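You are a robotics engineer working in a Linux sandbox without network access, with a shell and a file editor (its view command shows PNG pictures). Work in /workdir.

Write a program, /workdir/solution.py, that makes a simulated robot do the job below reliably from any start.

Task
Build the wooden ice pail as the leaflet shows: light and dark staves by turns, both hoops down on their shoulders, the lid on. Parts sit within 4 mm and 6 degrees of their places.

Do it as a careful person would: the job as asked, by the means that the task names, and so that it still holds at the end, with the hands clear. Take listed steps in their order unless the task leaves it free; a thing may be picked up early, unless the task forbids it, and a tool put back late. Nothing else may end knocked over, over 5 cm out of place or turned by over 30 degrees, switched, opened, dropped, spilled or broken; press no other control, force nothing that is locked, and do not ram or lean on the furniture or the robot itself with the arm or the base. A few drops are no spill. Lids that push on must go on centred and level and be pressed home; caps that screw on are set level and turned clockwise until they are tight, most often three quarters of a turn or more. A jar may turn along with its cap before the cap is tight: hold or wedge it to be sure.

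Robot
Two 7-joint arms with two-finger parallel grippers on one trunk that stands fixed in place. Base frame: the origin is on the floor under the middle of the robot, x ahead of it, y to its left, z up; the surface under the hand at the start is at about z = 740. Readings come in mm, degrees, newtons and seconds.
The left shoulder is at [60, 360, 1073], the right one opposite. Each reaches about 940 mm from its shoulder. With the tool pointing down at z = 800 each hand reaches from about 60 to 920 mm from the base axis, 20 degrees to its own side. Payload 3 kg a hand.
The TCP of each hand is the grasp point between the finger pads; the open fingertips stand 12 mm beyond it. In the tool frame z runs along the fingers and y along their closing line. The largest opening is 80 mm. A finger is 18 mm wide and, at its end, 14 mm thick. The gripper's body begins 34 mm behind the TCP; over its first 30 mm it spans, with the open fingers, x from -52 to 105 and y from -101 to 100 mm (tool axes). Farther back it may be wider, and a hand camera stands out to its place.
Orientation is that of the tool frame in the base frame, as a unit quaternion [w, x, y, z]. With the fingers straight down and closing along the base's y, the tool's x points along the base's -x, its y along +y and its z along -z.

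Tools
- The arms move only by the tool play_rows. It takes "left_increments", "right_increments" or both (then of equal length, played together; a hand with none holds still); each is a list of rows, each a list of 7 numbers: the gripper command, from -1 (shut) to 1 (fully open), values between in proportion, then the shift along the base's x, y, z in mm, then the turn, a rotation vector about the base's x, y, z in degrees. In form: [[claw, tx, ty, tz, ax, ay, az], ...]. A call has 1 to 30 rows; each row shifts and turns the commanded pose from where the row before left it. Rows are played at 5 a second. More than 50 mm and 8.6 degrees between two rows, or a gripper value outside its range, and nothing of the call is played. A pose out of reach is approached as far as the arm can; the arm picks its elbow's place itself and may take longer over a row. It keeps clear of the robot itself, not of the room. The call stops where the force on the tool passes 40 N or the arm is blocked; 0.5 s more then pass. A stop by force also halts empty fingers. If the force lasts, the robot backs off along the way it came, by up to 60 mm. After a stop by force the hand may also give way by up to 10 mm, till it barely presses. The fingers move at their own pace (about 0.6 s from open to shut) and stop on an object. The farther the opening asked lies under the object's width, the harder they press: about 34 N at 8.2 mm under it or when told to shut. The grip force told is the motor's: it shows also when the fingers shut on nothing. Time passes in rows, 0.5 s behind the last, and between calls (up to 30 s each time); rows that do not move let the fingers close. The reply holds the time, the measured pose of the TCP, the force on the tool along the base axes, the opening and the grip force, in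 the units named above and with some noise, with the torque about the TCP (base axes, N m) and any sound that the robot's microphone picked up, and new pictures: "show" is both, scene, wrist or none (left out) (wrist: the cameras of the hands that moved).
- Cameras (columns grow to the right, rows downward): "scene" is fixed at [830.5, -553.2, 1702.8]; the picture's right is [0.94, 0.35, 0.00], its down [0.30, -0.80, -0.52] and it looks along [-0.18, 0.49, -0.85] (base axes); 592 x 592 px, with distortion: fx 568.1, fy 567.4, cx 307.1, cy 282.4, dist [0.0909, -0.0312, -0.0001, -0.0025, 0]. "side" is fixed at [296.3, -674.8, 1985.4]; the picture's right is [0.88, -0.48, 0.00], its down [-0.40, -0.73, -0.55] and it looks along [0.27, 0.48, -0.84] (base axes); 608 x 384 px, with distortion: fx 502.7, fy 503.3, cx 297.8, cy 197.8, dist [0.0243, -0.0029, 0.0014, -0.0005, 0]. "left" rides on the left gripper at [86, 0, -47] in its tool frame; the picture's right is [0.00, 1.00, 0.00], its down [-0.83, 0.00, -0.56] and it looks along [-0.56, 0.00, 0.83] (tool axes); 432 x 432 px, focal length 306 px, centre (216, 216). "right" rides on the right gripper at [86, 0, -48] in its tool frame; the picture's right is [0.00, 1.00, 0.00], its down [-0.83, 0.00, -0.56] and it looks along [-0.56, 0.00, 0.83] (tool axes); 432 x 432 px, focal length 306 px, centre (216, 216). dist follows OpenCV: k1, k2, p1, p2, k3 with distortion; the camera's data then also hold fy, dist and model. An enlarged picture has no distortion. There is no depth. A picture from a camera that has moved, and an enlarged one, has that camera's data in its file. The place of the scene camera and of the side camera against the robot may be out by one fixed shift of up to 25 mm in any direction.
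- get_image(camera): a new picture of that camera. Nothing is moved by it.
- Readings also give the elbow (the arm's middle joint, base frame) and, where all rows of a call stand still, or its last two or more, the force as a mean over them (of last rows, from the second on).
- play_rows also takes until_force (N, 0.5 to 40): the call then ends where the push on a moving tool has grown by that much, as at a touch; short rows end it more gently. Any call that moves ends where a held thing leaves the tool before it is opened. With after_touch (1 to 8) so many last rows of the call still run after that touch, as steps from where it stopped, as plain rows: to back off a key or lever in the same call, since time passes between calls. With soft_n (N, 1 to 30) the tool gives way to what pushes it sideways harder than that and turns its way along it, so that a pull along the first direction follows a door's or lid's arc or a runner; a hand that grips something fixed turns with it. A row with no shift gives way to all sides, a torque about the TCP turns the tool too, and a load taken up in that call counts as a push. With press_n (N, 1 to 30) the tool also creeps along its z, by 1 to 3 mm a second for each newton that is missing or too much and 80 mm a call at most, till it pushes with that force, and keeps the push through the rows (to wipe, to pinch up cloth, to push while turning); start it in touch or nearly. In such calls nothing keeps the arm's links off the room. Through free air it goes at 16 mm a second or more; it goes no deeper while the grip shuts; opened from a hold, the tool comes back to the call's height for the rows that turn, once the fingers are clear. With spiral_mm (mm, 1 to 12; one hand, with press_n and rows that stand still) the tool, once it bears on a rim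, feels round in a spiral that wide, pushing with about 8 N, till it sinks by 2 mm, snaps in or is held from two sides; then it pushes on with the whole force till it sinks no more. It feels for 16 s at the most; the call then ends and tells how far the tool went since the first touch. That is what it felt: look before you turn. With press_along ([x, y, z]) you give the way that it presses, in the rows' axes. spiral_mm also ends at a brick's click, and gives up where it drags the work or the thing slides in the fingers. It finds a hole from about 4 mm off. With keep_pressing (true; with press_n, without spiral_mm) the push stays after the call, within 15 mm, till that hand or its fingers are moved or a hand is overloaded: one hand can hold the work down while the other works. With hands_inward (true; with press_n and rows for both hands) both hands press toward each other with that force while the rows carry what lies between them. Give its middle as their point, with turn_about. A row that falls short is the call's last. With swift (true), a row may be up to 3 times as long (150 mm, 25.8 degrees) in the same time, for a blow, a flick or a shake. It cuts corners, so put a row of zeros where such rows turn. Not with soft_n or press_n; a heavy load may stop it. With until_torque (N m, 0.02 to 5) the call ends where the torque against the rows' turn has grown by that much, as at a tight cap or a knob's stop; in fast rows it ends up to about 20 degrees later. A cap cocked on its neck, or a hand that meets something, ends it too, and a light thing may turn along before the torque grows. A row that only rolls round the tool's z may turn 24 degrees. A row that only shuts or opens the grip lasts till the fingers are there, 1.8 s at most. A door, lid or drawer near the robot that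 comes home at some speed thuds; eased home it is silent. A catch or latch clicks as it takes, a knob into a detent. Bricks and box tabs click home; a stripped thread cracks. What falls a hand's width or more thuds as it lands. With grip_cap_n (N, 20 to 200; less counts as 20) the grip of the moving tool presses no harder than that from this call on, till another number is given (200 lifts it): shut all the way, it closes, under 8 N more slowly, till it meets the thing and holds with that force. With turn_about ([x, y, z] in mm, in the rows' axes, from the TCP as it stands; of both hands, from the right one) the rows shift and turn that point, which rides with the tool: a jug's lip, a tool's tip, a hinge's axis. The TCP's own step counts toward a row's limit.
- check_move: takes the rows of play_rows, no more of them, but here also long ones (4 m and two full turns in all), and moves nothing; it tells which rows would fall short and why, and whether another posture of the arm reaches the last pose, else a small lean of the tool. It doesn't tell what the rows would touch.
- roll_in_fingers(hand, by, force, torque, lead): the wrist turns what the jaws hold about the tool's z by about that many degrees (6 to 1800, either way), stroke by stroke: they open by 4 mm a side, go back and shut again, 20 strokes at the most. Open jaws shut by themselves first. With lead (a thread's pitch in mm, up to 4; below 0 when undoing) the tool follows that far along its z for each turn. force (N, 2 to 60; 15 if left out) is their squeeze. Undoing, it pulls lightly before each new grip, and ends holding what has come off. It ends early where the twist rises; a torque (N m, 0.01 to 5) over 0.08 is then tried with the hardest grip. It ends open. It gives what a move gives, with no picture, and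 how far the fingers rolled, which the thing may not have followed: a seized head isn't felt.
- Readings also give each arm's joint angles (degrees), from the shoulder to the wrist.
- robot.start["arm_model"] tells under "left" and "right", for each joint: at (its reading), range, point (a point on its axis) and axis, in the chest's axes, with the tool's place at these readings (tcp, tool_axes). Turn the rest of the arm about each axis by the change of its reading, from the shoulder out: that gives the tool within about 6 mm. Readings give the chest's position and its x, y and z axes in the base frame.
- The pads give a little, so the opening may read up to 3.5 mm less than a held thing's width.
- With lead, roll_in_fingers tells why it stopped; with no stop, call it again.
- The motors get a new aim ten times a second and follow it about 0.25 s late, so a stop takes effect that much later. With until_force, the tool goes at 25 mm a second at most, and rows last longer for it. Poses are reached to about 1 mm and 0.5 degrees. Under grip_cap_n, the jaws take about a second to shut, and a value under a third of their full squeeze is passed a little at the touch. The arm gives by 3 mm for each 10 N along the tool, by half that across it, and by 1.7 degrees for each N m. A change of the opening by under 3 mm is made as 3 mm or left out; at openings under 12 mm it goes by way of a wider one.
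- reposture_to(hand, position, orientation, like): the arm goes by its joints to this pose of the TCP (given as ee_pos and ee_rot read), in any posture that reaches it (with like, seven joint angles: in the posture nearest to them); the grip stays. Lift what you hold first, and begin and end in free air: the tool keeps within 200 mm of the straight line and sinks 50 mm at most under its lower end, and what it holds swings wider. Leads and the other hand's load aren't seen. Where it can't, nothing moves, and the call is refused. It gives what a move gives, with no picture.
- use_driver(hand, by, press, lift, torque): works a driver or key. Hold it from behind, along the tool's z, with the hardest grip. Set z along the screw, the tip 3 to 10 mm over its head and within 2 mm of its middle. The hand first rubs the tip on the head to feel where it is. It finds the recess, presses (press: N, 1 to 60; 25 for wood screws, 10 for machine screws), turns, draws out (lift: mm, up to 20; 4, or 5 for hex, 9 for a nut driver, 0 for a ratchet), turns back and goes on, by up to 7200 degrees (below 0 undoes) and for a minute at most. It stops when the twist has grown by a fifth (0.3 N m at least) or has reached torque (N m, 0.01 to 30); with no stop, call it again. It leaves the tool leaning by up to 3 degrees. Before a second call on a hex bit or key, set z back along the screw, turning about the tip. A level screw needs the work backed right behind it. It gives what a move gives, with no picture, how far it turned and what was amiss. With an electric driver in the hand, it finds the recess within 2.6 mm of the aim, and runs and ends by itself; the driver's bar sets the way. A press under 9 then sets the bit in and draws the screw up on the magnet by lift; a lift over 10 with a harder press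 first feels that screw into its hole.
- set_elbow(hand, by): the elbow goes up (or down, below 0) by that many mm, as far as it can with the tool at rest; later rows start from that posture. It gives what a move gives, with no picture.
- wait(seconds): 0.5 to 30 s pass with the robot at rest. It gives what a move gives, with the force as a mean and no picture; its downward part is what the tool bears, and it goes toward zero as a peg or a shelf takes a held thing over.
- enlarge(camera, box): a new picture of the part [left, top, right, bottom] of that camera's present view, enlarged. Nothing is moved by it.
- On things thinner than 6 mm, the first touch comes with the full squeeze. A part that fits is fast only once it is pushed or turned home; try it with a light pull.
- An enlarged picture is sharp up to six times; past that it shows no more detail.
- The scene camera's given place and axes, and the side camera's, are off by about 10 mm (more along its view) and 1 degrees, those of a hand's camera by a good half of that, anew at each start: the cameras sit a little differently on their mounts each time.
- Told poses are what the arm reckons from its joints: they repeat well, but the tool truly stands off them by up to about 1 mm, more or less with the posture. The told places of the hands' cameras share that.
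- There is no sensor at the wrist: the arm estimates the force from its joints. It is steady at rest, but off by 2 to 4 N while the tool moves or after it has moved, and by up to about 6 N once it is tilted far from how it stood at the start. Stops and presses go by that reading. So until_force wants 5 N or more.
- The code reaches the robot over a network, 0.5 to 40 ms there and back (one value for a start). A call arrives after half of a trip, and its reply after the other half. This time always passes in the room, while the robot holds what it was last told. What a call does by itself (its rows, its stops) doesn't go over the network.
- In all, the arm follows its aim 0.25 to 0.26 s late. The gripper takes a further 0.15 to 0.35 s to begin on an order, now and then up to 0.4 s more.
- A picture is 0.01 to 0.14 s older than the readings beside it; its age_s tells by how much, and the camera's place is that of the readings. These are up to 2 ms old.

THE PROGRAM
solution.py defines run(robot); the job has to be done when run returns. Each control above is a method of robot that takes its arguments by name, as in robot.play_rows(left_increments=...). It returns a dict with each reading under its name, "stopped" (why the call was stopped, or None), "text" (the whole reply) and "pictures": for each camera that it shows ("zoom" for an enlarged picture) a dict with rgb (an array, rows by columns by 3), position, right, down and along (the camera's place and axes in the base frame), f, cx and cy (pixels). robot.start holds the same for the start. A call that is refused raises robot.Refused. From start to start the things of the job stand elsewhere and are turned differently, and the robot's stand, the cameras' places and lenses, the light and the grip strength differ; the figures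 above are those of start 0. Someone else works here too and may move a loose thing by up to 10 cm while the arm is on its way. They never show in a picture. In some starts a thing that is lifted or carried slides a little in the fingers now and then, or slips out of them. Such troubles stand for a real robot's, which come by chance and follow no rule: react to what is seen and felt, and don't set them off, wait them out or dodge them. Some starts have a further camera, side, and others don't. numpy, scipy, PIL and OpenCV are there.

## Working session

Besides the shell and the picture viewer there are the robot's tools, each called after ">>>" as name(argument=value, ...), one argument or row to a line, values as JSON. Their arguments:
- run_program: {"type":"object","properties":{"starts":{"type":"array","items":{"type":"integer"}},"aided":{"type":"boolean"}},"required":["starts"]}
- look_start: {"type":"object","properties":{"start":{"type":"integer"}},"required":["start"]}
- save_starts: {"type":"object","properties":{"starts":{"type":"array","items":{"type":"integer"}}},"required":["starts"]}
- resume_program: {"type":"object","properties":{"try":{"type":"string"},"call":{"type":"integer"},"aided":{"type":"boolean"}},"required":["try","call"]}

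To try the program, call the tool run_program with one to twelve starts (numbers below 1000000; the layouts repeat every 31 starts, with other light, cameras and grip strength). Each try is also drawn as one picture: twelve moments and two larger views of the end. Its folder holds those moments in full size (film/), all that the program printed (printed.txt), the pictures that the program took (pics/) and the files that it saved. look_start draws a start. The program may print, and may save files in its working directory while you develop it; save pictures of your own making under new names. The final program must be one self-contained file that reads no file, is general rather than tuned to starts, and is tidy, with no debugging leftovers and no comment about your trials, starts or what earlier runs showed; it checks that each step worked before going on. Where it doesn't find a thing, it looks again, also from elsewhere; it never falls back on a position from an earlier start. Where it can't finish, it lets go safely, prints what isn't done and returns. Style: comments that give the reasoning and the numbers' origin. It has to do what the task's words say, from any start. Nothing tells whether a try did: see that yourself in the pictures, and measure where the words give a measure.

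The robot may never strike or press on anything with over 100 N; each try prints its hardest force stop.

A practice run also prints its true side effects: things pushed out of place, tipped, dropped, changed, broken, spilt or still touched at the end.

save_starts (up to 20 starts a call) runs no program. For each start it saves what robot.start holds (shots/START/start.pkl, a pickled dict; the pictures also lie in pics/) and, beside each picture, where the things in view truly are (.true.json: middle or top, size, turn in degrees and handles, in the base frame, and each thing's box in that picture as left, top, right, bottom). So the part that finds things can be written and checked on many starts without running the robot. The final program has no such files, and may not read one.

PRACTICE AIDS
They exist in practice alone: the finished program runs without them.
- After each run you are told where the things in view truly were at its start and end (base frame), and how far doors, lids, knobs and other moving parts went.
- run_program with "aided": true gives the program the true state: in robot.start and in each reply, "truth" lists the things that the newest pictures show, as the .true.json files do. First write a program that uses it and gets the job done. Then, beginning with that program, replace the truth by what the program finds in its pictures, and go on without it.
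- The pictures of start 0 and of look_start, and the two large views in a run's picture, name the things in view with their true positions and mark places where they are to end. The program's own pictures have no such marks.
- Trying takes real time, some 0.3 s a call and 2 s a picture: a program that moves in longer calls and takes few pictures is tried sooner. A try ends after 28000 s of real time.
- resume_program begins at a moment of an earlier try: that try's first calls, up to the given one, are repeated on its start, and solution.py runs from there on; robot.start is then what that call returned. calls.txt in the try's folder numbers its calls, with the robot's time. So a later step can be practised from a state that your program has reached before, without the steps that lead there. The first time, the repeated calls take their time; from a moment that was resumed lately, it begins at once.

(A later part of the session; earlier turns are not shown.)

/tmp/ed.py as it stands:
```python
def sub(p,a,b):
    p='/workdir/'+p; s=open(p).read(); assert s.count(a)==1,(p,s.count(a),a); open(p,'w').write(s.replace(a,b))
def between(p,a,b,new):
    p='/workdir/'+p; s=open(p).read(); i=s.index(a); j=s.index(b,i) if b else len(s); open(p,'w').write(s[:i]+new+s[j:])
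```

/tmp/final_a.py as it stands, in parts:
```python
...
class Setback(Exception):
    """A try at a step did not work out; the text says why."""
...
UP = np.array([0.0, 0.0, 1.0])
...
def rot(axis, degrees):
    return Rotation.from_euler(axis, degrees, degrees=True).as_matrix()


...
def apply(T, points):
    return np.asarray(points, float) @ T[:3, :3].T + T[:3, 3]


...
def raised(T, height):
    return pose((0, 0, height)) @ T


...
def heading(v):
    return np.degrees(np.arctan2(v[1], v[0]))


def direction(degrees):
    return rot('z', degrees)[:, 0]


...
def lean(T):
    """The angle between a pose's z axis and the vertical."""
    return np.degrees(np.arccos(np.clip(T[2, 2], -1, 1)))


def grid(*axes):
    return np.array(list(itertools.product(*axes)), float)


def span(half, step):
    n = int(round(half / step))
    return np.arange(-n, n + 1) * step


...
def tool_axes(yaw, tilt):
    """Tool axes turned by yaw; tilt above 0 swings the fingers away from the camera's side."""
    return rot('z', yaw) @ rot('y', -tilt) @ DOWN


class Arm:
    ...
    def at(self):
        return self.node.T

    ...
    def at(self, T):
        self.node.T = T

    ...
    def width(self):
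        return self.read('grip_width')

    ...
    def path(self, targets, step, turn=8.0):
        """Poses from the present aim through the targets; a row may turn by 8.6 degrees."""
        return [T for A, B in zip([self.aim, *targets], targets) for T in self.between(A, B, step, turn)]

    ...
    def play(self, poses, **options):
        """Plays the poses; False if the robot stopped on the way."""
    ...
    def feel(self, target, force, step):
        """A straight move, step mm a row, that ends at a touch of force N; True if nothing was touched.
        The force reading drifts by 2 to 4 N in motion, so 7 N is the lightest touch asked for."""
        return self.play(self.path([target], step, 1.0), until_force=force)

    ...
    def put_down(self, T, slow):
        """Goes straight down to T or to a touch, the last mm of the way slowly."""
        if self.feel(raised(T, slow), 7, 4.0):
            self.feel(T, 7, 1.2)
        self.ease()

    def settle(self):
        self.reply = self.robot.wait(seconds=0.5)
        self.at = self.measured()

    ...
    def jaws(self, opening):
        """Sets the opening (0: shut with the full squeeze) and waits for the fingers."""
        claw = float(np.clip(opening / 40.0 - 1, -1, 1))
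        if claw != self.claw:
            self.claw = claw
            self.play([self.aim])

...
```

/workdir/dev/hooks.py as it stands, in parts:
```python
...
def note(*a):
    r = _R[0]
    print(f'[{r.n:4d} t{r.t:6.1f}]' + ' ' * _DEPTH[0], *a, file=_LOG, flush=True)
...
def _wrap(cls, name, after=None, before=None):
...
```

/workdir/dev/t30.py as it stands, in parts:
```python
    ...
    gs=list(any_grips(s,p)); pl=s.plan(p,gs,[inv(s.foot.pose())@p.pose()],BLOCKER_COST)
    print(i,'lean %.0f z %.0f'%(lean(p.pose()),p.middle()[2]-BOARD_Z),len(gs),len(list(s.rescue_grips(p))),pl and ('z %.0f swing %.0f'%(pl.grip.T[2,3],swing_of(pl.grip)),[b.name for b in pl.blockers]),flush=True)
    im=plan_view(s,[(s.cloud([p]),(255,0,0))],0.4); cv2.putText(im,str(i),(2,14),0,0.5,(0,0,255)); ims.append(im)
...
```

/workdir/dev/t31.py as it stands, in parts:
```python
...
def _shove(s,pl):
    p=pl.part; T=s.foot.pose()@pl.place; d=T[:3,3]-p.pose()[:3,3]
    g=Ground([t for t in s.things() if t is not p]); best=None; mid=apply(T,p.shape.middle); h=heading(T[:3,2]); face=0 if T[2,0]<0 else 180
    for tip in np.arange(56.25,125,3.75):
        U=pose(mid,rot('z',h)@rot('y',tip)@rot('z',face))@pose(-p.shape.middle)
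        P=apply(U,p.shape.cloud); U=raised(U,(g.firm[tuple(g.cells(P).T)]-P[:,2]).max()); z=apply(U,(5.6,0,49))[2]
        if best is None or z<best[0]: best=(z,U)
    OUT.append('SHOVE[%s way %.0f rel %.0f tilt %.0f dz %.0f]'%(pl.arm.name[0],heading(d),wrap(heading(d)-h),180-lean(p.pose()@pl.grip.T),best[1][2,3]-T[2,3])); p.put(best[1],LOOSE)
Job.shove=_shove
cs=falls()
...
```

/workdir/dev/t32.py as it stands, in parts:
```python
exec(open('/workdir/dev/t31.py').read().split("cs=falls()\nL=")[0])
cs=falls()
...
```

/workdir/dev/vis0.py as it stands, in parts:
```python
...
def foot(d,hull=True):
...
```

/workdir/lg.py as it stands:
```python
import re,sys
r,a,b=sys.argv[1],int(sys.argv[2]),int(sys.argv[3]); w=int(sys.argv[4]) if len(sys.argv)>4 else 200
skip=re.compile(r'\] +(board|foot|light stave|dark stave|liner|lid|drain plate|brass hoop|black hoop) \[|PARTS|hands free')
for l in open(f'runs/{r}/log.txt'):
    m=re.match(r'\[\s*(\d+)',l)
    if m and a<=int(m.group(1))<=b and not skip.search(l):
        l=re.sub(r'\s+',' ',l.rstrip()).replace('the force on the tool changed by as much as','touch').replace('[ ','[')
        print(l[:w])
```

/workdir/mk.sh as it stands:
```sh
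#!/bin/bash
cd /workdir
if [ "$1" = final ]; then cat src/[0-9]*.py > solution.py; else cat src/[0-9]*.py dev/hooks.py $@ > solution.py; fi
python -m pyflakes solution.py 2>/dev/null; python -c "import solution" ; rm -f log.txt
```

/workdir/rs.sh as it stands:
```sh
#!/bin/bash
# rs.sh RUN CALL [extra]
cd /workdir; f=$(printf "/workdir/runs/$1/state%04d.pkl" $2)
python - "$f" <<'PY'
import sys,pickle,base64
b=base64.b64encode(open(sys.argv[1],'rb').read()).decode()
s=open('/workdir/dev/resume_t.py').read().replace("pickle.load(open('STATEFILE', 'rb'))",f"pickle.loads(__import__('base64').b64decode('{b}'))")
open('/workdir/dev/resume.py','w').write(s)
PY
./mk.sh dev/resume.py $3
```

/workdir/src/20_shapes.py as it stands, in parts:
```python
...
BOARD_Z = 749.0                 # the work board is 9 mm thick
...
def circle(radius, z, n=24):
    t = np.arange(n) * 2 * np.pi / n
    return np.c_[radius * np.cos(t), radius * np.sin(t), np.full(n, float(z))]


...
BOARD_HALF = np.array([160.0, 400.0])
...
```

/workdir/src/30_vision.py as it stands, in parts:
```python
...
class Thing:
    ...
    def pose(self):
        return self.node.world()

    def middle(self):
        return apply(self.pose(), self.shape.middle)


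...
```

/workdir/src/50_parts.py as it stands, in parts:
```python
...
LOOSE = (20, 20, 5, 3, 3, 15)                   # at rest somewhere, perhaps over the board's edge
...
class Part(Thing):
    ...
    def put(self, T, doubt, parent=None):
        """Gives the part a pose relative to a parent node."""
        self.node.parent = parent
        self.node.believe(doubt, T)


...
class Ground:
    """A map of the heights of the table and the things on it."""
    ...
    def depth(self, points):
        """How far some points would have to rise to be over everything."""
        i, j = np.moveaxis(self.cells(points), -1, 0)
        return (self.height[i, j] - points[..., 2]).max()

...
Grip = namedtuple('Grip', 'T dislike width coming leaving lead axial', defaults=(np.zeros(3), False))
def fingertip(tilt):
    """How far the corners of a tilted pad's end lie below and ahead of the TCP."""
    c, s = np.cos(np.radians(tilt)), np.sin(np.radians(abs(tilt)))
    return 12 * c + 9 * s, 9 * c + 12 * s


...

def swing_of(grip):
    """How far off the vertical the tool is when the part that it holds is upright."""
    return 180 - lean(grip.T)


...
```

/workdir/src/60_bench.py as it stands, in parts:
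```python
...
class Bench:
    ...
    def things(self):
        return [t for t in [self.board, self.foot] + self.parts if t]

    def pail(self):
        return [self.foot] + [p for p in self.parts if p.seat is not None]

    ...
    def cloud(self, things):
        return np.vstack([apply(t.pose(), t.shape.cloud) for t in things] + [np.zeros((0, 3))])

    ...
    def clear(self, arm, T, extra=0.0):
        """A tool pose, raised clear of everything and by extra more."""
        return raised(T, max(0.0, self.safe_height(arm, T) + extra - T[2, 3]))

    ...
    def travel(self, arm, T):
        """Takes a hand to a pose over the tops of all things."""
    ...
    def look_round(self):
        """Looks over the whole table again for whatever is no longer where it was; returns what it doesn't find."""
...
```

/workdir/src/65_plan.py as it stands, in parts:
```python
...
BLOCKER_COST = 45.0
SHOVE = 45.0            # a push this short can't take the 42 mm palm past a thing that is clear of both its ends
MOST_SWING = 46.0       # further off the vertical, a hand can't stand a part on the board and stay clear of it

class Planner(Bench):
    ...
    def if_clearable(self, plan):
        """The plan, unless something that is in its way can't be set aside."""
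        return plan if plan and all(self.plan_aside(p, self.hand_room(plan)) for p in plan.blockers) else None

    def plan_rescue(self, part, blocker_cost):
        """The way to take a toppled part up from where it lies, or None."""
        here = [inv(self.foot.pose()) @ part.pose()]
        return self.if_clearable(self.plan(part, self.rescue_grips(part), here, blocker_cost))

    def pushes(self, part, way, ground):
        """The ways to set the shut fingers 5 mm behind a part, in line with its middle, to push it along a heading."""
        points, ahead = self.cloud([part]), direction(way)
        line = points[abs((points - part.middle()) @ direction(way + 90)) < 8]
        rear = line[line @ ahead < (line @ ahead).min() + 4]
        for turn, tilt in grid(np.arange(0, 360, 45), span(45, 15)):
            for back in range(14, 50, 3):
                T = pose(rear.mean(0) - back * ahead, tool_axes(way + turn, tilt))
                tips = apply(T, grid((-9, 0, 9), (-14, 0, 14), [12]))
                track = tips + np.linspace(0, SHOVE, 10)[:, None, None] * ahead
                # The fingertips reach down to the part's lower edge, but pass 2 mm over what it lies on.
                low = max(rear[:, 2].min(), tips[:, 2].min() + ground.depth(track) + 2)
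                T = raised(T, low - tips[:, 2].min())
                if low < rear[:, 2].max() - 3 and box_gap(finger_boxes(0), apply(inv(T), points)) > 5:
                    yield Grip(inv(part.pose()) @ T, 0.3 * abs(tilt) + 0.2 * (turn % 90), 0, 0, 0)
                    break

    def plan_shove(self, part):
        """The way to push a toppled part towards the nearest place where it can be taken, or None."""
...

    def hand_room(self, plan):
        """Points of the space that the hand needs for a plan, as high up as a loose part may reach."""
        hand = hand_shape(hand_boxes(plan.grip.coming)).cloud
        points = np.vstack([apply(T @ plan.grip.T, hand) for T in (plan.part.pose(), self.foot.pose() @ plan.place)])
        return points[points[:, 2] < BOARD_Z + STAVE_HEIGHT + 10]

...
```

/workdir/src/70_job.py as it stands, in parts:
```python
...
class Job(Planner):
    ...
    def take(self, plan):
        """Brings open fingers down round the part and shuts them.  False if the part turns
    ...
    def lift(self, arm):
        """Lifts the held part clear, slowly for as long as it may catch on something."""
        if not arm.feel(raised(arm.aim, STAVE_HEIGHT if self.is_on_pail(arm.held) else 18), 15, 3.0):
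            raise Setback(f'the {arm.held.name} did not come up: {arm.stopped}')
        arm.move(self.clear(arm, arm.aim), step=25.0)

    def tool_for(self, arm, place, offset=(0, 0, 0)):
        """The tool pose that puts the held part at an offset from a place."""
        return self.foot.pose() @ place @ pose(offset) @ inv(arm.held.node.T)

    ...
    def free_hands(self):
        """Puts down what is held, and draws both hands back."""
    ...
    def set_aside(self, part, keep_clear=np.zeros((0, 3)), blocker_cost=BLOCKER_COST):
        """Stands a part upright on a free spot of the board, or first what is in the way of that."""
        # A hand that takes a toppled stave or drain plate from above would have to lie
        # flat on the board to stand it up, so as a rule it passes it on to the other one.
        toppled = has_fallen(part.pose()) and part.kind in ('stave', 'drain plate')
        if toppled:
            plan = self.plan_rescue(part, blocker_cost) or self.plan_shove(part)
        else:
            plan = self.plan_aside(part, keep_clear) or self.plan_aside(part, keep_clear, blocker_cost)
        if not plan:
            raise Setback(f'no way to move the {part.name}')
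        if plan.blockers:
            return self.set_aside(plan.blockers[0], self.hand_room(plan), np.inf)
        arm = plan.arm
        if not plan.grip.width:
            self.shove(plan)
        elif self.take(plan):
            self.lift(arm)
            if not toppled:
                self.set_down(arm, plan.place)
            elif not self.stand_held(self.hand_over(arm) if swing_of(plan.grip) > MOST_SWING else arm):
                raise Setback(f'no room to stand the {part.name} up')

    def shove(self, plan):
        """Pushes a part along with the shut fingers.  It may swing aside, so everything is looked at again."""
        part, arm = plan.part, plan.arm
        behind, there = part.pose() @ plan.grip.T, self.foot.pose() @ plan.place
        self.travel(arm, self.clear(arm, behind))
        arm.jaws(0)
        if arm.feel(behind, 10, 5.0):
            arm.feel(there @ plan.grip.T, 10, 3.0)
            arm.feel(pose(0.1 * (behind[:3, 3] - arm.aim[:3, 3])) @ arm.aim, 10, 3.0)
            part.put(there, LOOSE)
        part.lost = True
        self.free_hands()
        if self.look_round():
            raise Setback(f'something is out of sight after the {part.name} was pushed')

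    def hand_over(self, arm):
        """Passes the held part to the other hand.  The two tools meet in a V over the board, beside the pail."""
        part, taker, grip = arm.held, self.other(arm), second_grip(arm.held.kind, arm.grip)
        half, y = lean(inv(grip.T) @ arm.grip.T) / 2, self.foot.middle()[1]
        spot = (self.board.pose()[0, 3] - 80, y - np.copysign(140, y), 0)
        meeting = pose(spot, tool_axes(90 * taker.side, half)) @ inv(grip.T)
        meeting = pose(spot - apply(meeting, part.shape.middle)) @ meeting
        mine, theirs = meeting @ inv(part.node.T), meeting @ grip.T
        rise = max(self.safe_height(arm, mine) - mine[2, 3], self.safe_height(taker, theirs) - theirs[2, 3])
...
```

>>> resume_program(
  try="045_start110",
  call=89,
)

```text
start 110: the program ran to its end; ended at 263 s after 54 calls; force stops 0; side effects: none; picture: runs/047_start110/film.png
truly, at the start (base frame, mm): pail foot middle [772.0, -81.0, 764.0], turned -91.0 degrees; light stave middle [628.0, 26.0, 804.0], turned -91.0 degrees; dark stave middle [625.0, -184.0, 804.0], turned -91.0 degrees; light stave middle [629.0, 109.0, 804.0], turned -91.0 degrees; dark stave middle [624.0, -267.0, 804.0], turned -91.0 degrees; light stave middle [630.0, 192.0, 804.0], turned -91.0 degrees; dark stave middle [622.0, -350.0, 804.0], turned -91.0 degrees; light stave middle [631.0, 275.0, 804.0], turned -91.0 degrees; dark stave middle [621.0, -433.0, 804.0], turned -91.0 degrees; black hoop middle [805.0, 276.0, 757.0], turned -20.0 degrees; brass hoop middle [787.0, -399.0, 755.0], turned -1.0 degrees; steel liner middle [824.0, 79.0, 801.0], turned -91.0 degrees; drain plate middle [717.0, -245.0, 793.0], turned -91.0 degrees; pail lid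 middle [842.0, -240.0, 770.0], turned -91.0 degrees; grey work board middle [742.0, -80.0, 750.0], turned -91.0 degrees
truly, at the end (base frame, mm): pail foot middle [772.0, -81.0, 764.0], turned -91.0 degrees; light stave middle [701.0, 16.0, 755.0], turned -42.0 degrees; dark stave middle [625.0, -184.0, 804.0], turned -91.0 degrees; light stave middle [629.0, 109.0, 804.0], turned -91.0 degrees; dark stave middle [624.0, -267.0, 804.0], turned -91.0 degrees; light stave middle [630.0, 192.0, 804.0], turned -91.0 degrees; dark stave middle [622.0, -350.0, 804.0], turned -91.0 degrees; light stave middle [631.0, 275.0, 804.0], turned -91.0 degrees; dark stave middle [621.0, -433.0, 804.0], turned -91.0 degrees; black hoop middle [805.0, 276.0, 757.0], turned -20.0 degrees; brass hoop middle [787.0, -399.0, 755.0], turned -1.0 degrees; steel liner middle [824.0, 79.0, 801.0], turned -91.0 degrees; drain plate middle [717.0, -245.0, 793.0], turned -91.0 degrees; pail lid middle [841.0, -240.0, 770.0], turned -91.0 degrees; door lever middle [389.0, 572.0, 1021.0], turned to -0.0 degrees (shut 0.0, open 40.0)
truly, parts that move: door lever turns from 0 (shut) to 40 (open) degrees: -0 at the start, -0 to -0 on the way, -0 at the end
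pressed [-0.7, 1.7, 0.3] [704.1  -9.2 775.6] [704.22  -8.36 775.13]
dragged True time: 160.1
left_ee_pos: [688.7, -17.6, 775.4]
left_ee_rot: [0.082, -0.383, 0.92, 0.033]
left_contact_force: [3.6, 2.7, 7.2]
left_wrist_torque: [-0.25, 0.12, -0.02]
left_grip_width: 0.0
left_finger_force: 18.1
left_joint angles: [-113.5, -68.6, 132.7, 77.3, 43.8, 51.9, 59.5]
left_elbow: [241.0, 96.0, 1136.0]
right_ee_pos: [499.6, -410.9, 1089.9]
right_ee_rot: [0.228, -0.332, 0.911, 0.085]
right_contact_force: [1.0, 1.3, -0.5]
right_wrist_torque: [-0.13, 0.05, -0.02]
right_grip_width: 80.0
right_finger_force: 0.0
right_joint angles: [-23.4, -27.1, 10.2, 147.9, 37.9, 47.9, -77.0]
right_elbow: [-
way -150 moved [-5.26 -2.85  0.14] wanted [-17.32 -10.    -0.  ] turn -1.0161272104746573
pressed [0.6, -0.6, 1.0] [699.8 -12.6 774.3] [699.45 -11.63 773.88]
dragged True time: 235.6
left_ee_pos: [686.9, -1.0, 774.0]
left_ee_rot: [0.001, -0.382, 0.924, -0.002]
left_contact_force: [1.1, -2.0, 17.0]
left_wrist_torque: [0.25, 0.17, -0.02]
left_grip_width: 0.0
left_finger_force: 18.9
left_joint angles: [-118.6, -65.7, 136.1, 77.8, 49.6, 56.1, 51.6]
left_elbow: [260.0, 113.0, 1148.9]
right_ee_pos: [499.8, -411.2, 1090.4]
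right_ee_rot: [0.229, -0.331, 0.912, 0.084]
right_contact_force: [1.0, 2.8, 1.3]
right_wrist_torque: [-0.28, 0.05, 0.04]
right_grip_width: 80.0
right_finger_force: 0.1
right_joint angles: [-24.5, -27.2, 11.1, 147.9, 38.4, 47.9, -77.2]
right_elbow: [
way 140 moved [-12.33  11.22  -0.36] wanted [-15.32  12.86   0.  ] turn 0.4151364216624813
The pail is built.
calls 54 pics 14 robot time 262.8 real 168 cpu 85 elbows 389.0 -375.0
```

```bash
cd /workdir && cat > /tmp/e6.py <<'EOF'
import sys; sys.path.insert(0, '/tmp')
from ed import *
sub('src/65_plan.py', """SHOVE = 45.0            # a push this short can't take the 42 mm palm past a thing that is clear of both its ends
""", """DRAG = 45.0             # in a move this short, the 42 mm palm can't pass a thing that it clears at both ends
""")
between('src/65_plan.py', "    def pushes(self, part, way, ground):", "    def hand_room(self, plan):", '''    def plan_drag(self, stave):
        """The way to drag a toppled stave towards the nearest place where it can be taken, or None."""
        rest, points = stave.pose(), self.cloud([stave])
        ground = Ground([t for t in self.things() if t is not stave])
        slack = np.clip(ground.depth(points), 0, 6) + 2         # its pose may have it a little too low

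        def helps(shift):
            """Whether it gets there without having to climb or to leave the board, and can be taken there."""
            end = apply(inv(self.board.pose()), stave.middle() + shift)
            if (ground.depth(points + np.linspace(0, shift, 20)[:, None]) > slack
                    or (abs(end[:2]) > BOARD_HALF - 15).any()):
                return False
            stave.put(pose(shift) @ rest, LOOSE)
            plan = self.plan_rescue(stave, BLOCKER_COST)
            stave.put(rest, LOOSE)
            return bool(plan)

        for length in (25, DRAG, 2 * DRAG, 3 * DRAG):
            places = [inv(self.foot.pose()) @ pose(min(length, DRAG) * way) @ rest
                      for way in circle(1, 0, 16) @ rot('z', heading(rest[:3, 2])).T if helps(length * way)]
            plan = places and self.if_clearable(self.plan(stave, presses(rest), places, BLOCKER_COST))
            if plan:
                return plan
        return None

''')
sub('src/50_parts.py', '''def swing_of(grip):
''', '''def presses(rest):
    """The ways to set the shut fingertips on a stave that lies at a pose; they aren't grips, and have no width."""
    for thick, z in ((13.05, 15), (13.05, 32), (10.55, 56), (10.55, 75)):
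        top = apply(rest, (thick * (rest[2, 0] > 0), 0, z))
        for yaw, tilt in grid(np.arange(0, 360, 30), span(45, 15)):
            T = pose(top + fingertip(tilt)[0] * UP, tool_axes(yaw, tilt))
            yield Grip(inv(rest) @ T, 0.3 * abs(tilt) + 0.2 * abs(z - 50), 0, 0, 0)


def swing_of(grip):
''')
sub('src/70_job.py', """            plan = self.plan_rescue(part, blocker_cost) or self.plan_shove(part)
""", """            plan = self.plan_rescue(part, blocker_cost) or (part.kind == 'stave' and self.plan_drag(part))
""")
sub('src/70_job.py', "self.shove(plan)", "self.drag(plan)")
between('src/70_job.py', "    def shove(self, plan):", "    def hand_over(self, arm):", '''    def drag(self, plan):
        """Drags a stave along under the shut fingertips, which grip it better than the board does
        once they press with 16 N.  It may swing aside, so everything is looked at again."""
        stave, arm = plan.part, plan.arm
        here, there = stave.pose(), self.foot.pose() @ plan.place
        self.travel(arm, self.clear(arm, here @ plan.grip.T))
        arm.jaws(0)
        arm.put_down(raised(here @ plan.grip.T, -8), 16)
        if abs(arm.at[2, 3] - (here @ plan.grip.T)[2, 3]) < 6:
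            # The rows that stand still give the press time to build up.
            arm.play([arm.aim] * 4 + arm.path([there @ inv(here) @ arm.aim], 3.0), press_n=18, press_along=[0, 0, -1])
            stave.put(there, LOOSE)
            arm.aim = arm.at
        stave.lost = True
        self.free_hands()
        if self.look_round():
            raise Setback(f'something is out of sight after the {stave.name} was dragged')

''')
sub('dev/t31.py', 'Job.shove=_shove', 'Job.drag=_shove')
EOF
python /tmp/e6.py
export OMP_NUM_THREADS=1; (timeout 570 python dev/t31.py 0 > /tmp/f0.txt 2>&1 &  timeout 570 python dev/t31.py 1 > /tmp/f1.txt 2>&1; wait); cat /tmp/f0.txt /tmp/f1.txt | sort -n | cut -c1-220
```

```text
-1 SHOVE[l way 94 rel 45 tilt 0 dz -0] SHOVE[l way 117 rel 67 tilt 0 dz 0] li:l13 over <613 -39> +liR0 51s
0 SHOVE[l way 73 rel -0 tilt 0 dz 0] li:r6 over <610 12> +liL0 26s
7 FAIL no way to move the dark stave 4s
31 SHOVE[r way -96 rel -22 tilt 0 dz 1] da:r24 over <748 143> da:l0 <738 73> +daR2 11s
35 FAIL no way to move the light stave 18s
37 SHOVE[r way -48 rel -0 tilt 0 dz -6] da:r0 <610 -68> da:r43 over <750 182> +daR0 +daL2 16s
44 SHOVE[r way 175 rel 45 tilt 15 dz -46] da:r8 over <691 262> +daR0 +daL2 18s
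50 SHOVE[l way 116 rel 113 tilt 30 dz -6] li:l18 over <600 -68> +liR4 14s
51 FAIL no way to move the light stave 35s
54 SHOVE[r way 180 rel 22 tilt 15 dz -10] da:r32 <660 -338> +daR2 31s
60 FAIL no way to move the dark stave 2s
67 FAIL no way to move the light stave 26s
68 da:r0 <716 -308> SHOVE[r way 148 rel 157 tilt 0 dz 0] da:r26 over <706 252> +daL0 27s
83 SHOVE[l way 116 rel 158 tilt 0 dz 2] li:l1 over <687 -311> +liR4 34s
94 SHOVE[r way 170 rel 22 tilt 0 dz 4] SHOVE[r way -145 rel 68 tilt 0 dz 8] da:r26 over <732 226> +daL2 94s
108 SHOVE[r way -124 rel -90 tilt 0 dz 1] dr:r0 <625 77> li:r8 <625 243> da:r38 <851 -258> +daR0 +daR6 53s
143 FAIL no way to move the dark stave 6s
147 SHOVE[r way -63 rel -67 tilt 0 dz 1] li:r36 over FAIL no room to stand the light stave up 40s
155 SHOVE[l way 124 rel -68 tilt 15 dz 0] li:l23 over <776 -324> +liR0 31s
156 SHOVE[r way -169 rel -158 tilt 0 dz 1] SHOVE[r way 123 rel 135 tilt 0 dz 3] da:r4 over <676 204> +daR0 +daL2 51s
170 SHOVE[r way -106 rel 180 tilt 0 dz 0] da:r0 <710 -328> li:r15 over <690 232> +liL6 42s
178 SHOVE[l way 65 rel 67 tilt 0 dz -32] FAIL no way to move the light stave 36s
188 FAIL no way to move the dark stave 13s
193 SHOVE[l way 44 rel -180 tilt 0 dz -13] li:l7 <845 137> li:l8 over <674 60> +liL0 13s
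```

```bash
cd /workdir && cat > /tmp/e7.py <<'EOF'
import sys; sys.path.insert(0, '/tmp')
from ed import *
between('src/65_plan.py', '''            """Whether it gets there without''', "            stave.put(pose(shift) @ rest, LOOSE)", '''            """Whether it gets there without climbing or nearing the table's edge, and can be taken there."""
            x, y, _ = apply(inv(self.board.pose()), stave.middle() + shift)
            on_table = abs(x) < BOARD_HALF[0] - 15 and abs(y) < BOARD_HALF[1] + 70
            if not on_table or ground.depth(points + np.linspace(0, shift, 20)[:, None]) > slack:
                return False
''')
EOF
python /tmp/e7.py; ./rs.sh 045_start110 89
```

```text
(no output)
```

>>> resume_program(
  try="045_start110",
  call=89,
)

```text
start 110: the program ran to its end; ended at 1267 s after 671 calls; force stops 0; side effects: none; picture: runs/048_start110/film.png
truly, at the start (base frame, mm): pail foot middle [772.0, -81.0, 764.0], turned -91.0 degrees; light stave middle [628.0, 26.0, 804.0], turned -91.0 degrees; dark stave middle [625.0, -184.0, 804.0], turned -91.0 degrees; light stave middle [629.0, 109.0, 804.0], turned -91.0 degrees; dark stave middle [624.0, -267.0, 804.0], turned -91.0 degrees; light stave middle [630.0, 192.0, 804.0], turned -91.0 degrees; dark stave middle [622.0, -350.0, 804.0], turned -91.0 degrees; light stave middle [631.0, 275.0, 804.0], turned -91.0 degrees; dark stave middle [621.0, -433.0, 804.0], turned -91.0 degrees; black hoop middle [805.0, 276.0, 757.0], turned -20.0 degrees; brass hoop middle [787.0, -399.0, 755.0], turned -1.0 degrees; steel liner middle [824.0, 79.0, 801.0], turned -91.0 degrees; drain plate middle [717.0, -245.0, 793.0], turned -91.0 degrees; pail lid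 middle [842.0, -240.0, 770.0], turned -91.0 degrees; grey work board middle [742.0, -80.0, 750.0], turned -91.0 degrees
truly, at the end (base frame, mm): pail foot middle [690.0, -79.0, 764.0], turned -82.0 degrees; light stave middle [632.0, -86.0, 814.0], turned -82.0 degrees; dark stave middle [644.0, -43.0, 814.0], turned -128.0 degrees; light stave middle [698.0, -137.0, 814.0], turned 8.0 degrees; dark stave middle [654.0, -126.0, 814.0], turned -37.0 degrees; light stave middle [682.0, -21.0, 814.0], turned -172.0 degrees; dark stave middle [725.0, -33.0, 814.0], turned 143.0 degrees; light stave middle [748.0, -71.0, 814.0], turned 98.0 degrees; dark stave middle [736.0, -114.0, 814.0], turned 53.0 degrees; black hoop middle [689.0, -80.0, 811.0], turned -82.0 degrees; brass hoop middle [690.0, -79.0, 851.0], turned 98.0 degrees; steel liner middle [690.0, -79.0, 831.0], turned -99.0 degrees; drain plate middle [689.0, -78.0, 827.0], turned -86.0 degrees; pail lid middle [690.0, -79.0, 897.0], turned -85.0 degrees; door lever middle [389.0, 572.0, 1021.0], turned to -0.0 degrees (shut 0.0, open 40.0)
truly, parts that move: door lever turns from 0 (shut) to 40 (open) degrees: -0 at the start, -0 to -0 on the way, -0 at the end
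Setback: the left arm was stopped on its way: stopped in row 10 (left hand): the held thing left the tool; the commanded pose is now the measured one.
Setback: the right arm was stopped on its way: stopped in row 12 (right hand): the held thing left the tool; the commanded pose is now the measured one.
The pail is built.
calls 671 pics 135 robot time 1265.1 real 1080 cpu 285 elbows 399.2 -487.1
```

```bash
cd /workdir; python lg.py 048_start110 0 190 170 | grep -v -E "look |meas|^\[.*\] (board|foot|light|dark|liner|lid|drain|brass|black)" | head -60; cat dev/drop1.py dev/drop2.py | head -30
```

```text
[2 t 0.0] === add light stave
[2 t 0.0] ASIDE light stave [718.51 7.92 755.49] lean 89
[2 t 0.0] plan none light stave
[3 t 0.0] plan light stave left dislike 1 slot 157 [680.58 -9.37] yaw 49>49 tilt 2>1 stretch 650 650 ['light stave']
[4 t 0.0] plan light stave left dislike 0 slot -179 [702.67 219.61] yaw -91>-90 tilt 0>-0 stretch 536 566 []
[5 t 0.0] plan light stave left dislike 14 slot 157 [671.18 -11.98] yaw -130>-130 tilt 16>-16 stretch 624 624 []
[6 t 0.0] plan light stave left dislike 6 slot 157 [663.49 -17.99] yaw -131>-131 tilt 2>-1 stretch 625 625 []
[7 t 0.0] plan light stave left dislike 38 slot 157 [658.69 -26.48] yaw 48>48 tilt 44>-44 stretch 700 700 ['liner']
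[8 t 0.0] plan light stave left dislike 39 slot 157 [657.51 -36.16] yaw 48>48 tilt 44>-44 stretch 711 711 ['liner']
[8 t 0.0] plan none light stave
[8 t 0.0] plan none light stave
[9 t 0.0] plan light stave left dislike 1 slot 157 [680.58 -9.37] yaw 0>0 tilt 0>0 stretch 665 652 []
[13 t 175.9] STOP row 10 (left hand): touch [-0.2, 0.4, 1.0] [718.8, 8.0, 774.2] w 0.0 []
[37 t 214.6] again light stave found [717.19 31.66 755.39] lean 90 xz 1.00 [0.75, 0.75, 0.75, 0.75, 0.75, 0.74]
[37 t 214.6] set aside light stave [680.09 -9.68 748.44 -98.31 -45.64 -100.56] []
[37 t 214.6] === add light stave
[37 t 214.6] ASIDE light stave [717.19 31.66 755.39] lean 90
[38 t 214.6] plan light stave left dislike 1 slot 150 [680.09 -9.68] yaw 48>48 tilt 2>0 stretch 651 651 ['light stave']
[39 t 214.6] plan light stave left dislike 0 slot -179 [702.67 219.61] yaw -91>-90 tilt 0>-0 stretch 536 566 []
[39 t 214.6] ASIDE light stave [628.85 108.76 803.89] lean 0
[40 t 214.6] plan light stave left dislike 0 slot -179 [702.67 219.61] yaw -91>-90 tilt 0>-0 stretch 536 566 []
[50 t 260.2] took light stave w 8.0 f 22.8 inhand [0.17 -0.16 -0.43 0.2 -0.1 -0.08] [] F [-1.2, 0.7, 0.2]
[56 t 267.4] check held True [0.28 -0.42 0.16 0.2 1.14 -0.04] [0.58, 0.57, 0.57] w 8.0
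[59 t 275.2] STOP row 13 (left hand): touch [0.6, -0.7, 0.8] [699.8, 218.4, 850.1] w 8.0 []
[64 t 283.3] set down
[64 t 283.3] set aside light stave [703.21 219.13 748.93 -0.19 0.4 -179.8 ] []
[64 t 283.3] set aside light stave [680.09 -9.68 748.44 -98.31 -45.64 -100.56] []
[64 t 283.3] === add light stave
[64 t 283.3] ASIDE light stave [717.19 31.66 755.39] lean 90
[65 t 283.3] plan light stave left dislike 1 slot 150 [680.09 -9.68] yaw 48>48 tilt 2>0 stretch 651 651 []
[78 t 306.3] took light stave w 49.8 f 22.8 inhand [-0.01 0.78 -2.27 -0.02 -0.1 0.08] [] F [0.1, -0.9, 1.7]
[80 t 310.6] hand over from left [14.4 0.05 66.01 -127.28 0. 127.28] to [8.1 0. 101.5 0. 180. 0. ]
[82 t 317.0] swung left True [661.2 55.51 991.08] [13.3, 22.4, 6.6, 106.6, 56.1, 49.6, -108.3] [249.1, 306.1, 1334.0]
[85 t 321.5] swung right True [662.03 -50.22 1041.12] [14.8, 19.0, 4.8, 104.6, 53.9, 53.5, -103.2] [233.2, -307.0, 1345.0]
[88 t 322.6] check held True [-0.4 0.18 -1.38 -0.59 -0.49 0.76] [0.61, 0.36] w 49.8
[92 t 328.1] trim [0.18 -0.12 -0.12 0.16 -0.01 -0.05]
[93 t 328.9] trimmed [0.39 -0.12 -0.19 0.16 -0.01 -0.05]
[94 t 330.8] trim [0.35 0.36 0.29 0.16 -0.01 -0.05]
[95 t 331.6] trimmed [0.57 0.15 -0.06 0.16 -0.01 -0.05]
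[98 t 338.5] handed 48.8 [0.6, 2.3, 1.5] [-0.81 0.19 0.88 -0.06 0.26 0.11]
[101 t 342.2] plan light stave right dislike -0 slot 91 [612.59 -45.8 ] yaw 90>90 tilt 45>0 stretch 560 551 []
[103 t 345.6] swung right True [612.78 -38.51 1032.22] [25.6, 17.5, 5.1, 101.0, -1.7, 61.3, -58.8] [213.1, -278.1, 1349.9]
[107 t 348.0] check held True [-1.52 -0.28 0.84 -0.26 0.16 -0.22] [0.69, 0.69] w 48.8
[110 t 355.6] STOP row 13 (right hand): touch [1.1, 0.1, 1.5] [612.1, -38.6, 851.4] w 48.8 []
[115 t 362.9] set down
[115 t 362.9] set aside light stave [612.1 -45.03 749.06 0.21 0.08 90.22] []
[115 t 362.9] === add light stave
[116 t 362.9] plan light stave right dislike 0 slot 180 [719.97 -80.44] yaw 0>89 tilt 0>-0 stretch 550 625 []
[126 t 379.2] took light stave w 8.0 f 23.1 inhand [-0.2 0.51 0.81 -0.18 -0.03 0.01] [] F [1.2, 0.5, 1.1]
[141 t 403.9] STOP row 9 (right hand): touch [1.2, 1.7, 1.2] [715.7, -80.4, 860.6] w 8.0 []
[141 t 403.9] lower True off [0.29 -0.51 0.25 0.02 -0.28 0.13] F [1.2, 1.7, 1.2] [-0.35, 0.1, 0.08]
[149 t 413.4] === add light stave
[149 t 413.4] draw to -0.7347391629387504 [691.66 -79.43 748.54 -0.03 0.09 9.27] from [771.65 -80.45 748.42 -0.03 0.08 -0.73]
[150 t 413.4] plan light stave right dislike 0 slot 180 [719.67 -79.78] yaw 89>89 tilt 0>-0 stretch 626 626 []
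[160 t 430.2] took light stave w 8.0 f 23.4 inhand [1.11 0.02 -0.2 0.11 0.01 -0.14] [] F [-0.4, 2.9, 0.1]
[177 t 454.1] === add light stave
[178 t 454.1] plan light stave left dislike 0 slot 90 [682.71 -27.45] yaw -90>-172 tilt 0>0 stretch 510 643 []
[188 t 469.6] took light stave w 8.0 f 22.9 inhand [-0.44 0.15 -0.33 0.03 -0. 0.08] [] F [0.3, -0.8, 2.1]
LIFT_SHARE = 0.35
def drop_chance(s, p): return 0.7 if p.kind == 'stave' else 0
_S = []
def _look_round(self):
    views = self.overview(0)
    for arm in self.arms:
        self.park(arm); arm.settle(); views.append(arm.picture())
    r = self.arms[0].robot
    lost = [p for p in self.parts if getattr(p, 'drops', 0) and p.seat is None]
    self.parts = [p for p in self.parts if p not in lost]
    self.see_pail(views, 130)
    _S.append(dict(pics=[(v.index, v.mount.T.copy()) for v in views], things=[(t.name, t.kind, t.pose().copy(), t.seat) for t in self.things()], lost=[(p.name, p.pose().copy()) for p in lost], truth=list(_TR)))
    _TR.clear(); _last.pop('views', 0)
    pickle.dump(_S, open('drops.pkl', 'wb'))
Job.look_round = _look_round
_TR = []
_pic2 = Arm.picture
def _picture2(self, *a, **k):
    v = _pic2(self, *a, **k); _TR.append(self.robot.truth); del _TR[:-6]; return v
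Arm.picture = _picture2
_to_do = Job.to_do
Job.to_do = lambda s: [p for p in _to_do(s) if p.kind == 'stave']
LIFT_SHARE = 0.0
def drop_chance(s, p): return 1.0 if p.kind == 'stave' and p.drops < 1 and not s.drawing else 0
Job.drawing = False
_to_do = Job.to_do
Job.to_do = lambda s: [p for p in _to_do(s) if p.kind == 'stave'] if len(s.pail()) < 6 else []
```

View /workdir/runs/048_start110/film.png

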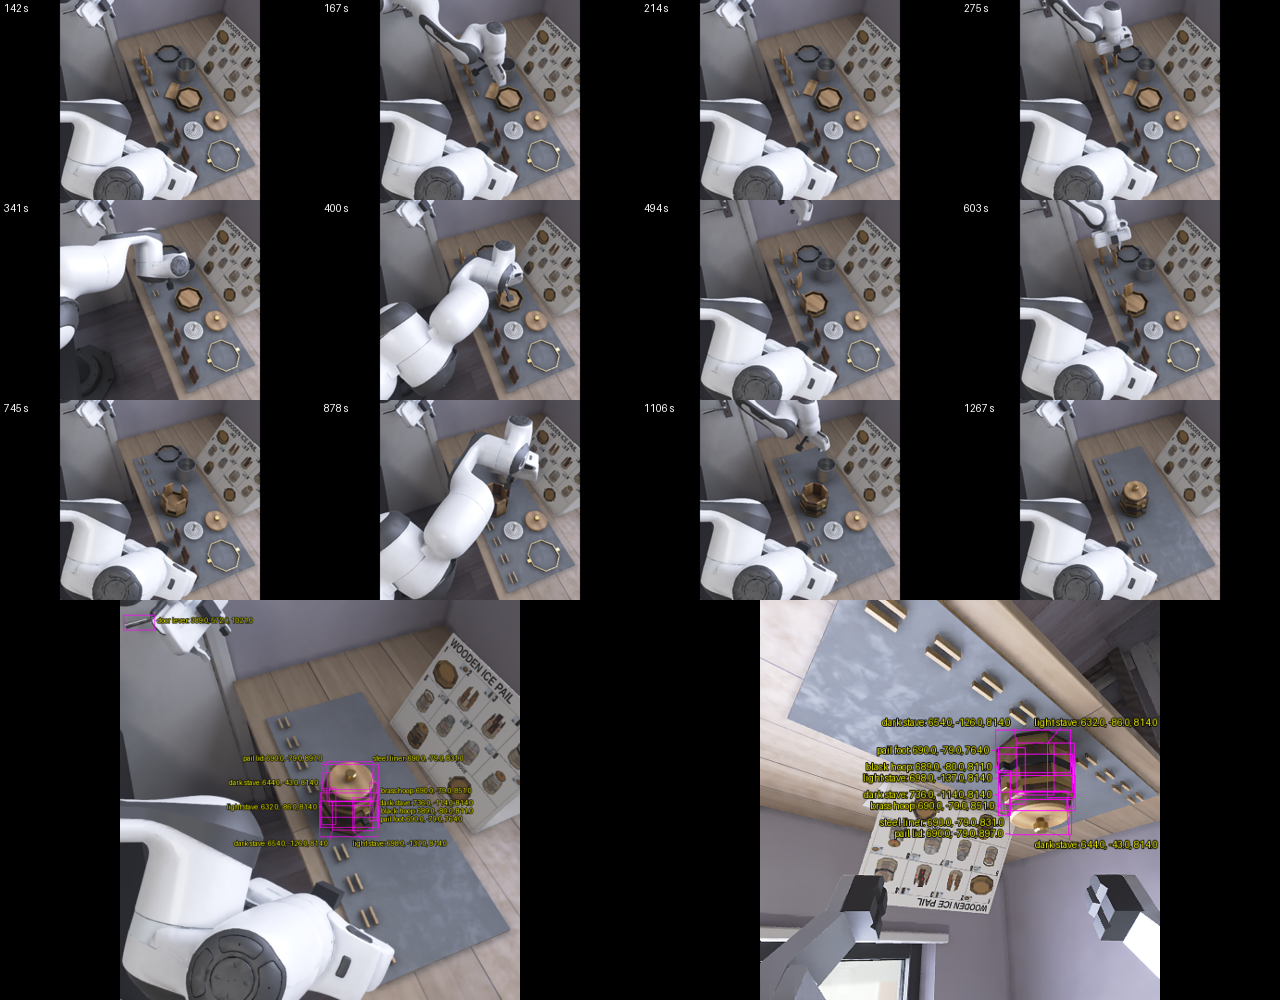

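```bash
cd /workdir && cat > dev/drop4.py <<'EOF'

# ---- staves toppled beside the pail (development only)
_rng = np.random.default_rng(int(abs(hash(str(_time.time()))) % 1e9)); _COUNT = [0]
_add = Job.add
def _topple_add(s, plan):
    p, arm = plan.part, plan.arm
    if getattr(p, 'drops', 0) or len(s.pail()) not in (2, 4, 6): return _add(s, plan)
    if getattr(s, 'last_drop', 0) == len(s.pail()): return _add(s, plan)
    if not s.take(plan): return
    s.lift(arm); p.drops = 1; s.last_drop = len(s.pail())
    ground = Ground([t for t in s.things() if t is not p]); tried = 0
    for _ in range(3000):
        phi = _rng.uniform(70, 290); h = phi + _rng.choice([-90, 90]) + _rng.normal(0, 12); face = _rng.choice([0, 180])
        mid = s.foot.pose()[:3, 3] + _rng.uniform(100, 118) * direction(phi)
        if apply(inv(s.board.pose()), mid)[0] < -125: continue
        base = mid - 58 * direction(h)
        U = pose(base, rot('z', h) @ rot('y', 16) @ rot('z', face)) @ pose((-6.5, 0, 0))
        U = raised(U, ground.depth(apply(U, p.shape.cloud)) + 2)
        lying = pose(mid + 22 * UP, rot('z', h) @ rot('y', 90) @ rot('z', face)) @ pose(-p.shape.middle)
        if U[2, 3] > BOARD_Z + 20 or ground.depth(apply(lying, p.shape.cloud)) > 0: continue
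        pl = s.plan(p, None, [inv(s.foot.pose()) @ U]); tried += 1
        if pl or tried > 40: break
    else: pl = None
    if not pl: raise Setback('no place to topple')
    T = s.tool_for(arm, pl.place); s.travel(arm, s.clear(arm, T)); arm.feel(T, 8, 5.0); arm.jaws(50); arm.settle()
    note('TOPPLED', p.name, mid, 'phi %.0f' % phi); p.put(lying, LOOSE); p.lost = True; arm.held = None
    raise Setback('toppled on purpose')
Job.add = _topple_add
_to_do = Job.to_do
Job.to_do = lambda s: [p for p in _to_do(s) if p.kind == 'stave'] if len(s.pail()) < 7 else []
_wrap(Job, 'drag', lambda s, r, pl: note('DRAGGED', pl.part.middle(), 'lean %.0f' % lean(pl.part.pose())), lambda s, pl: note('DRAG from', pl.part.middle(), 'to', apply(s.foot.pose() @ pl.place, pl.part.shape.middle), 'tilt %.0f' % (180 - lean(pl.part.pose() @ pl.grip.T))))
EOF
./mk.sh dev/drop4.py; rm -rf runs/00* runs/01* runs/02*; df -h /workdir | cat
```

```text
Filesystem      Size  Used Avail Use% Mounted on
/dev/vda        252G  8.4G   73G  11% /
```

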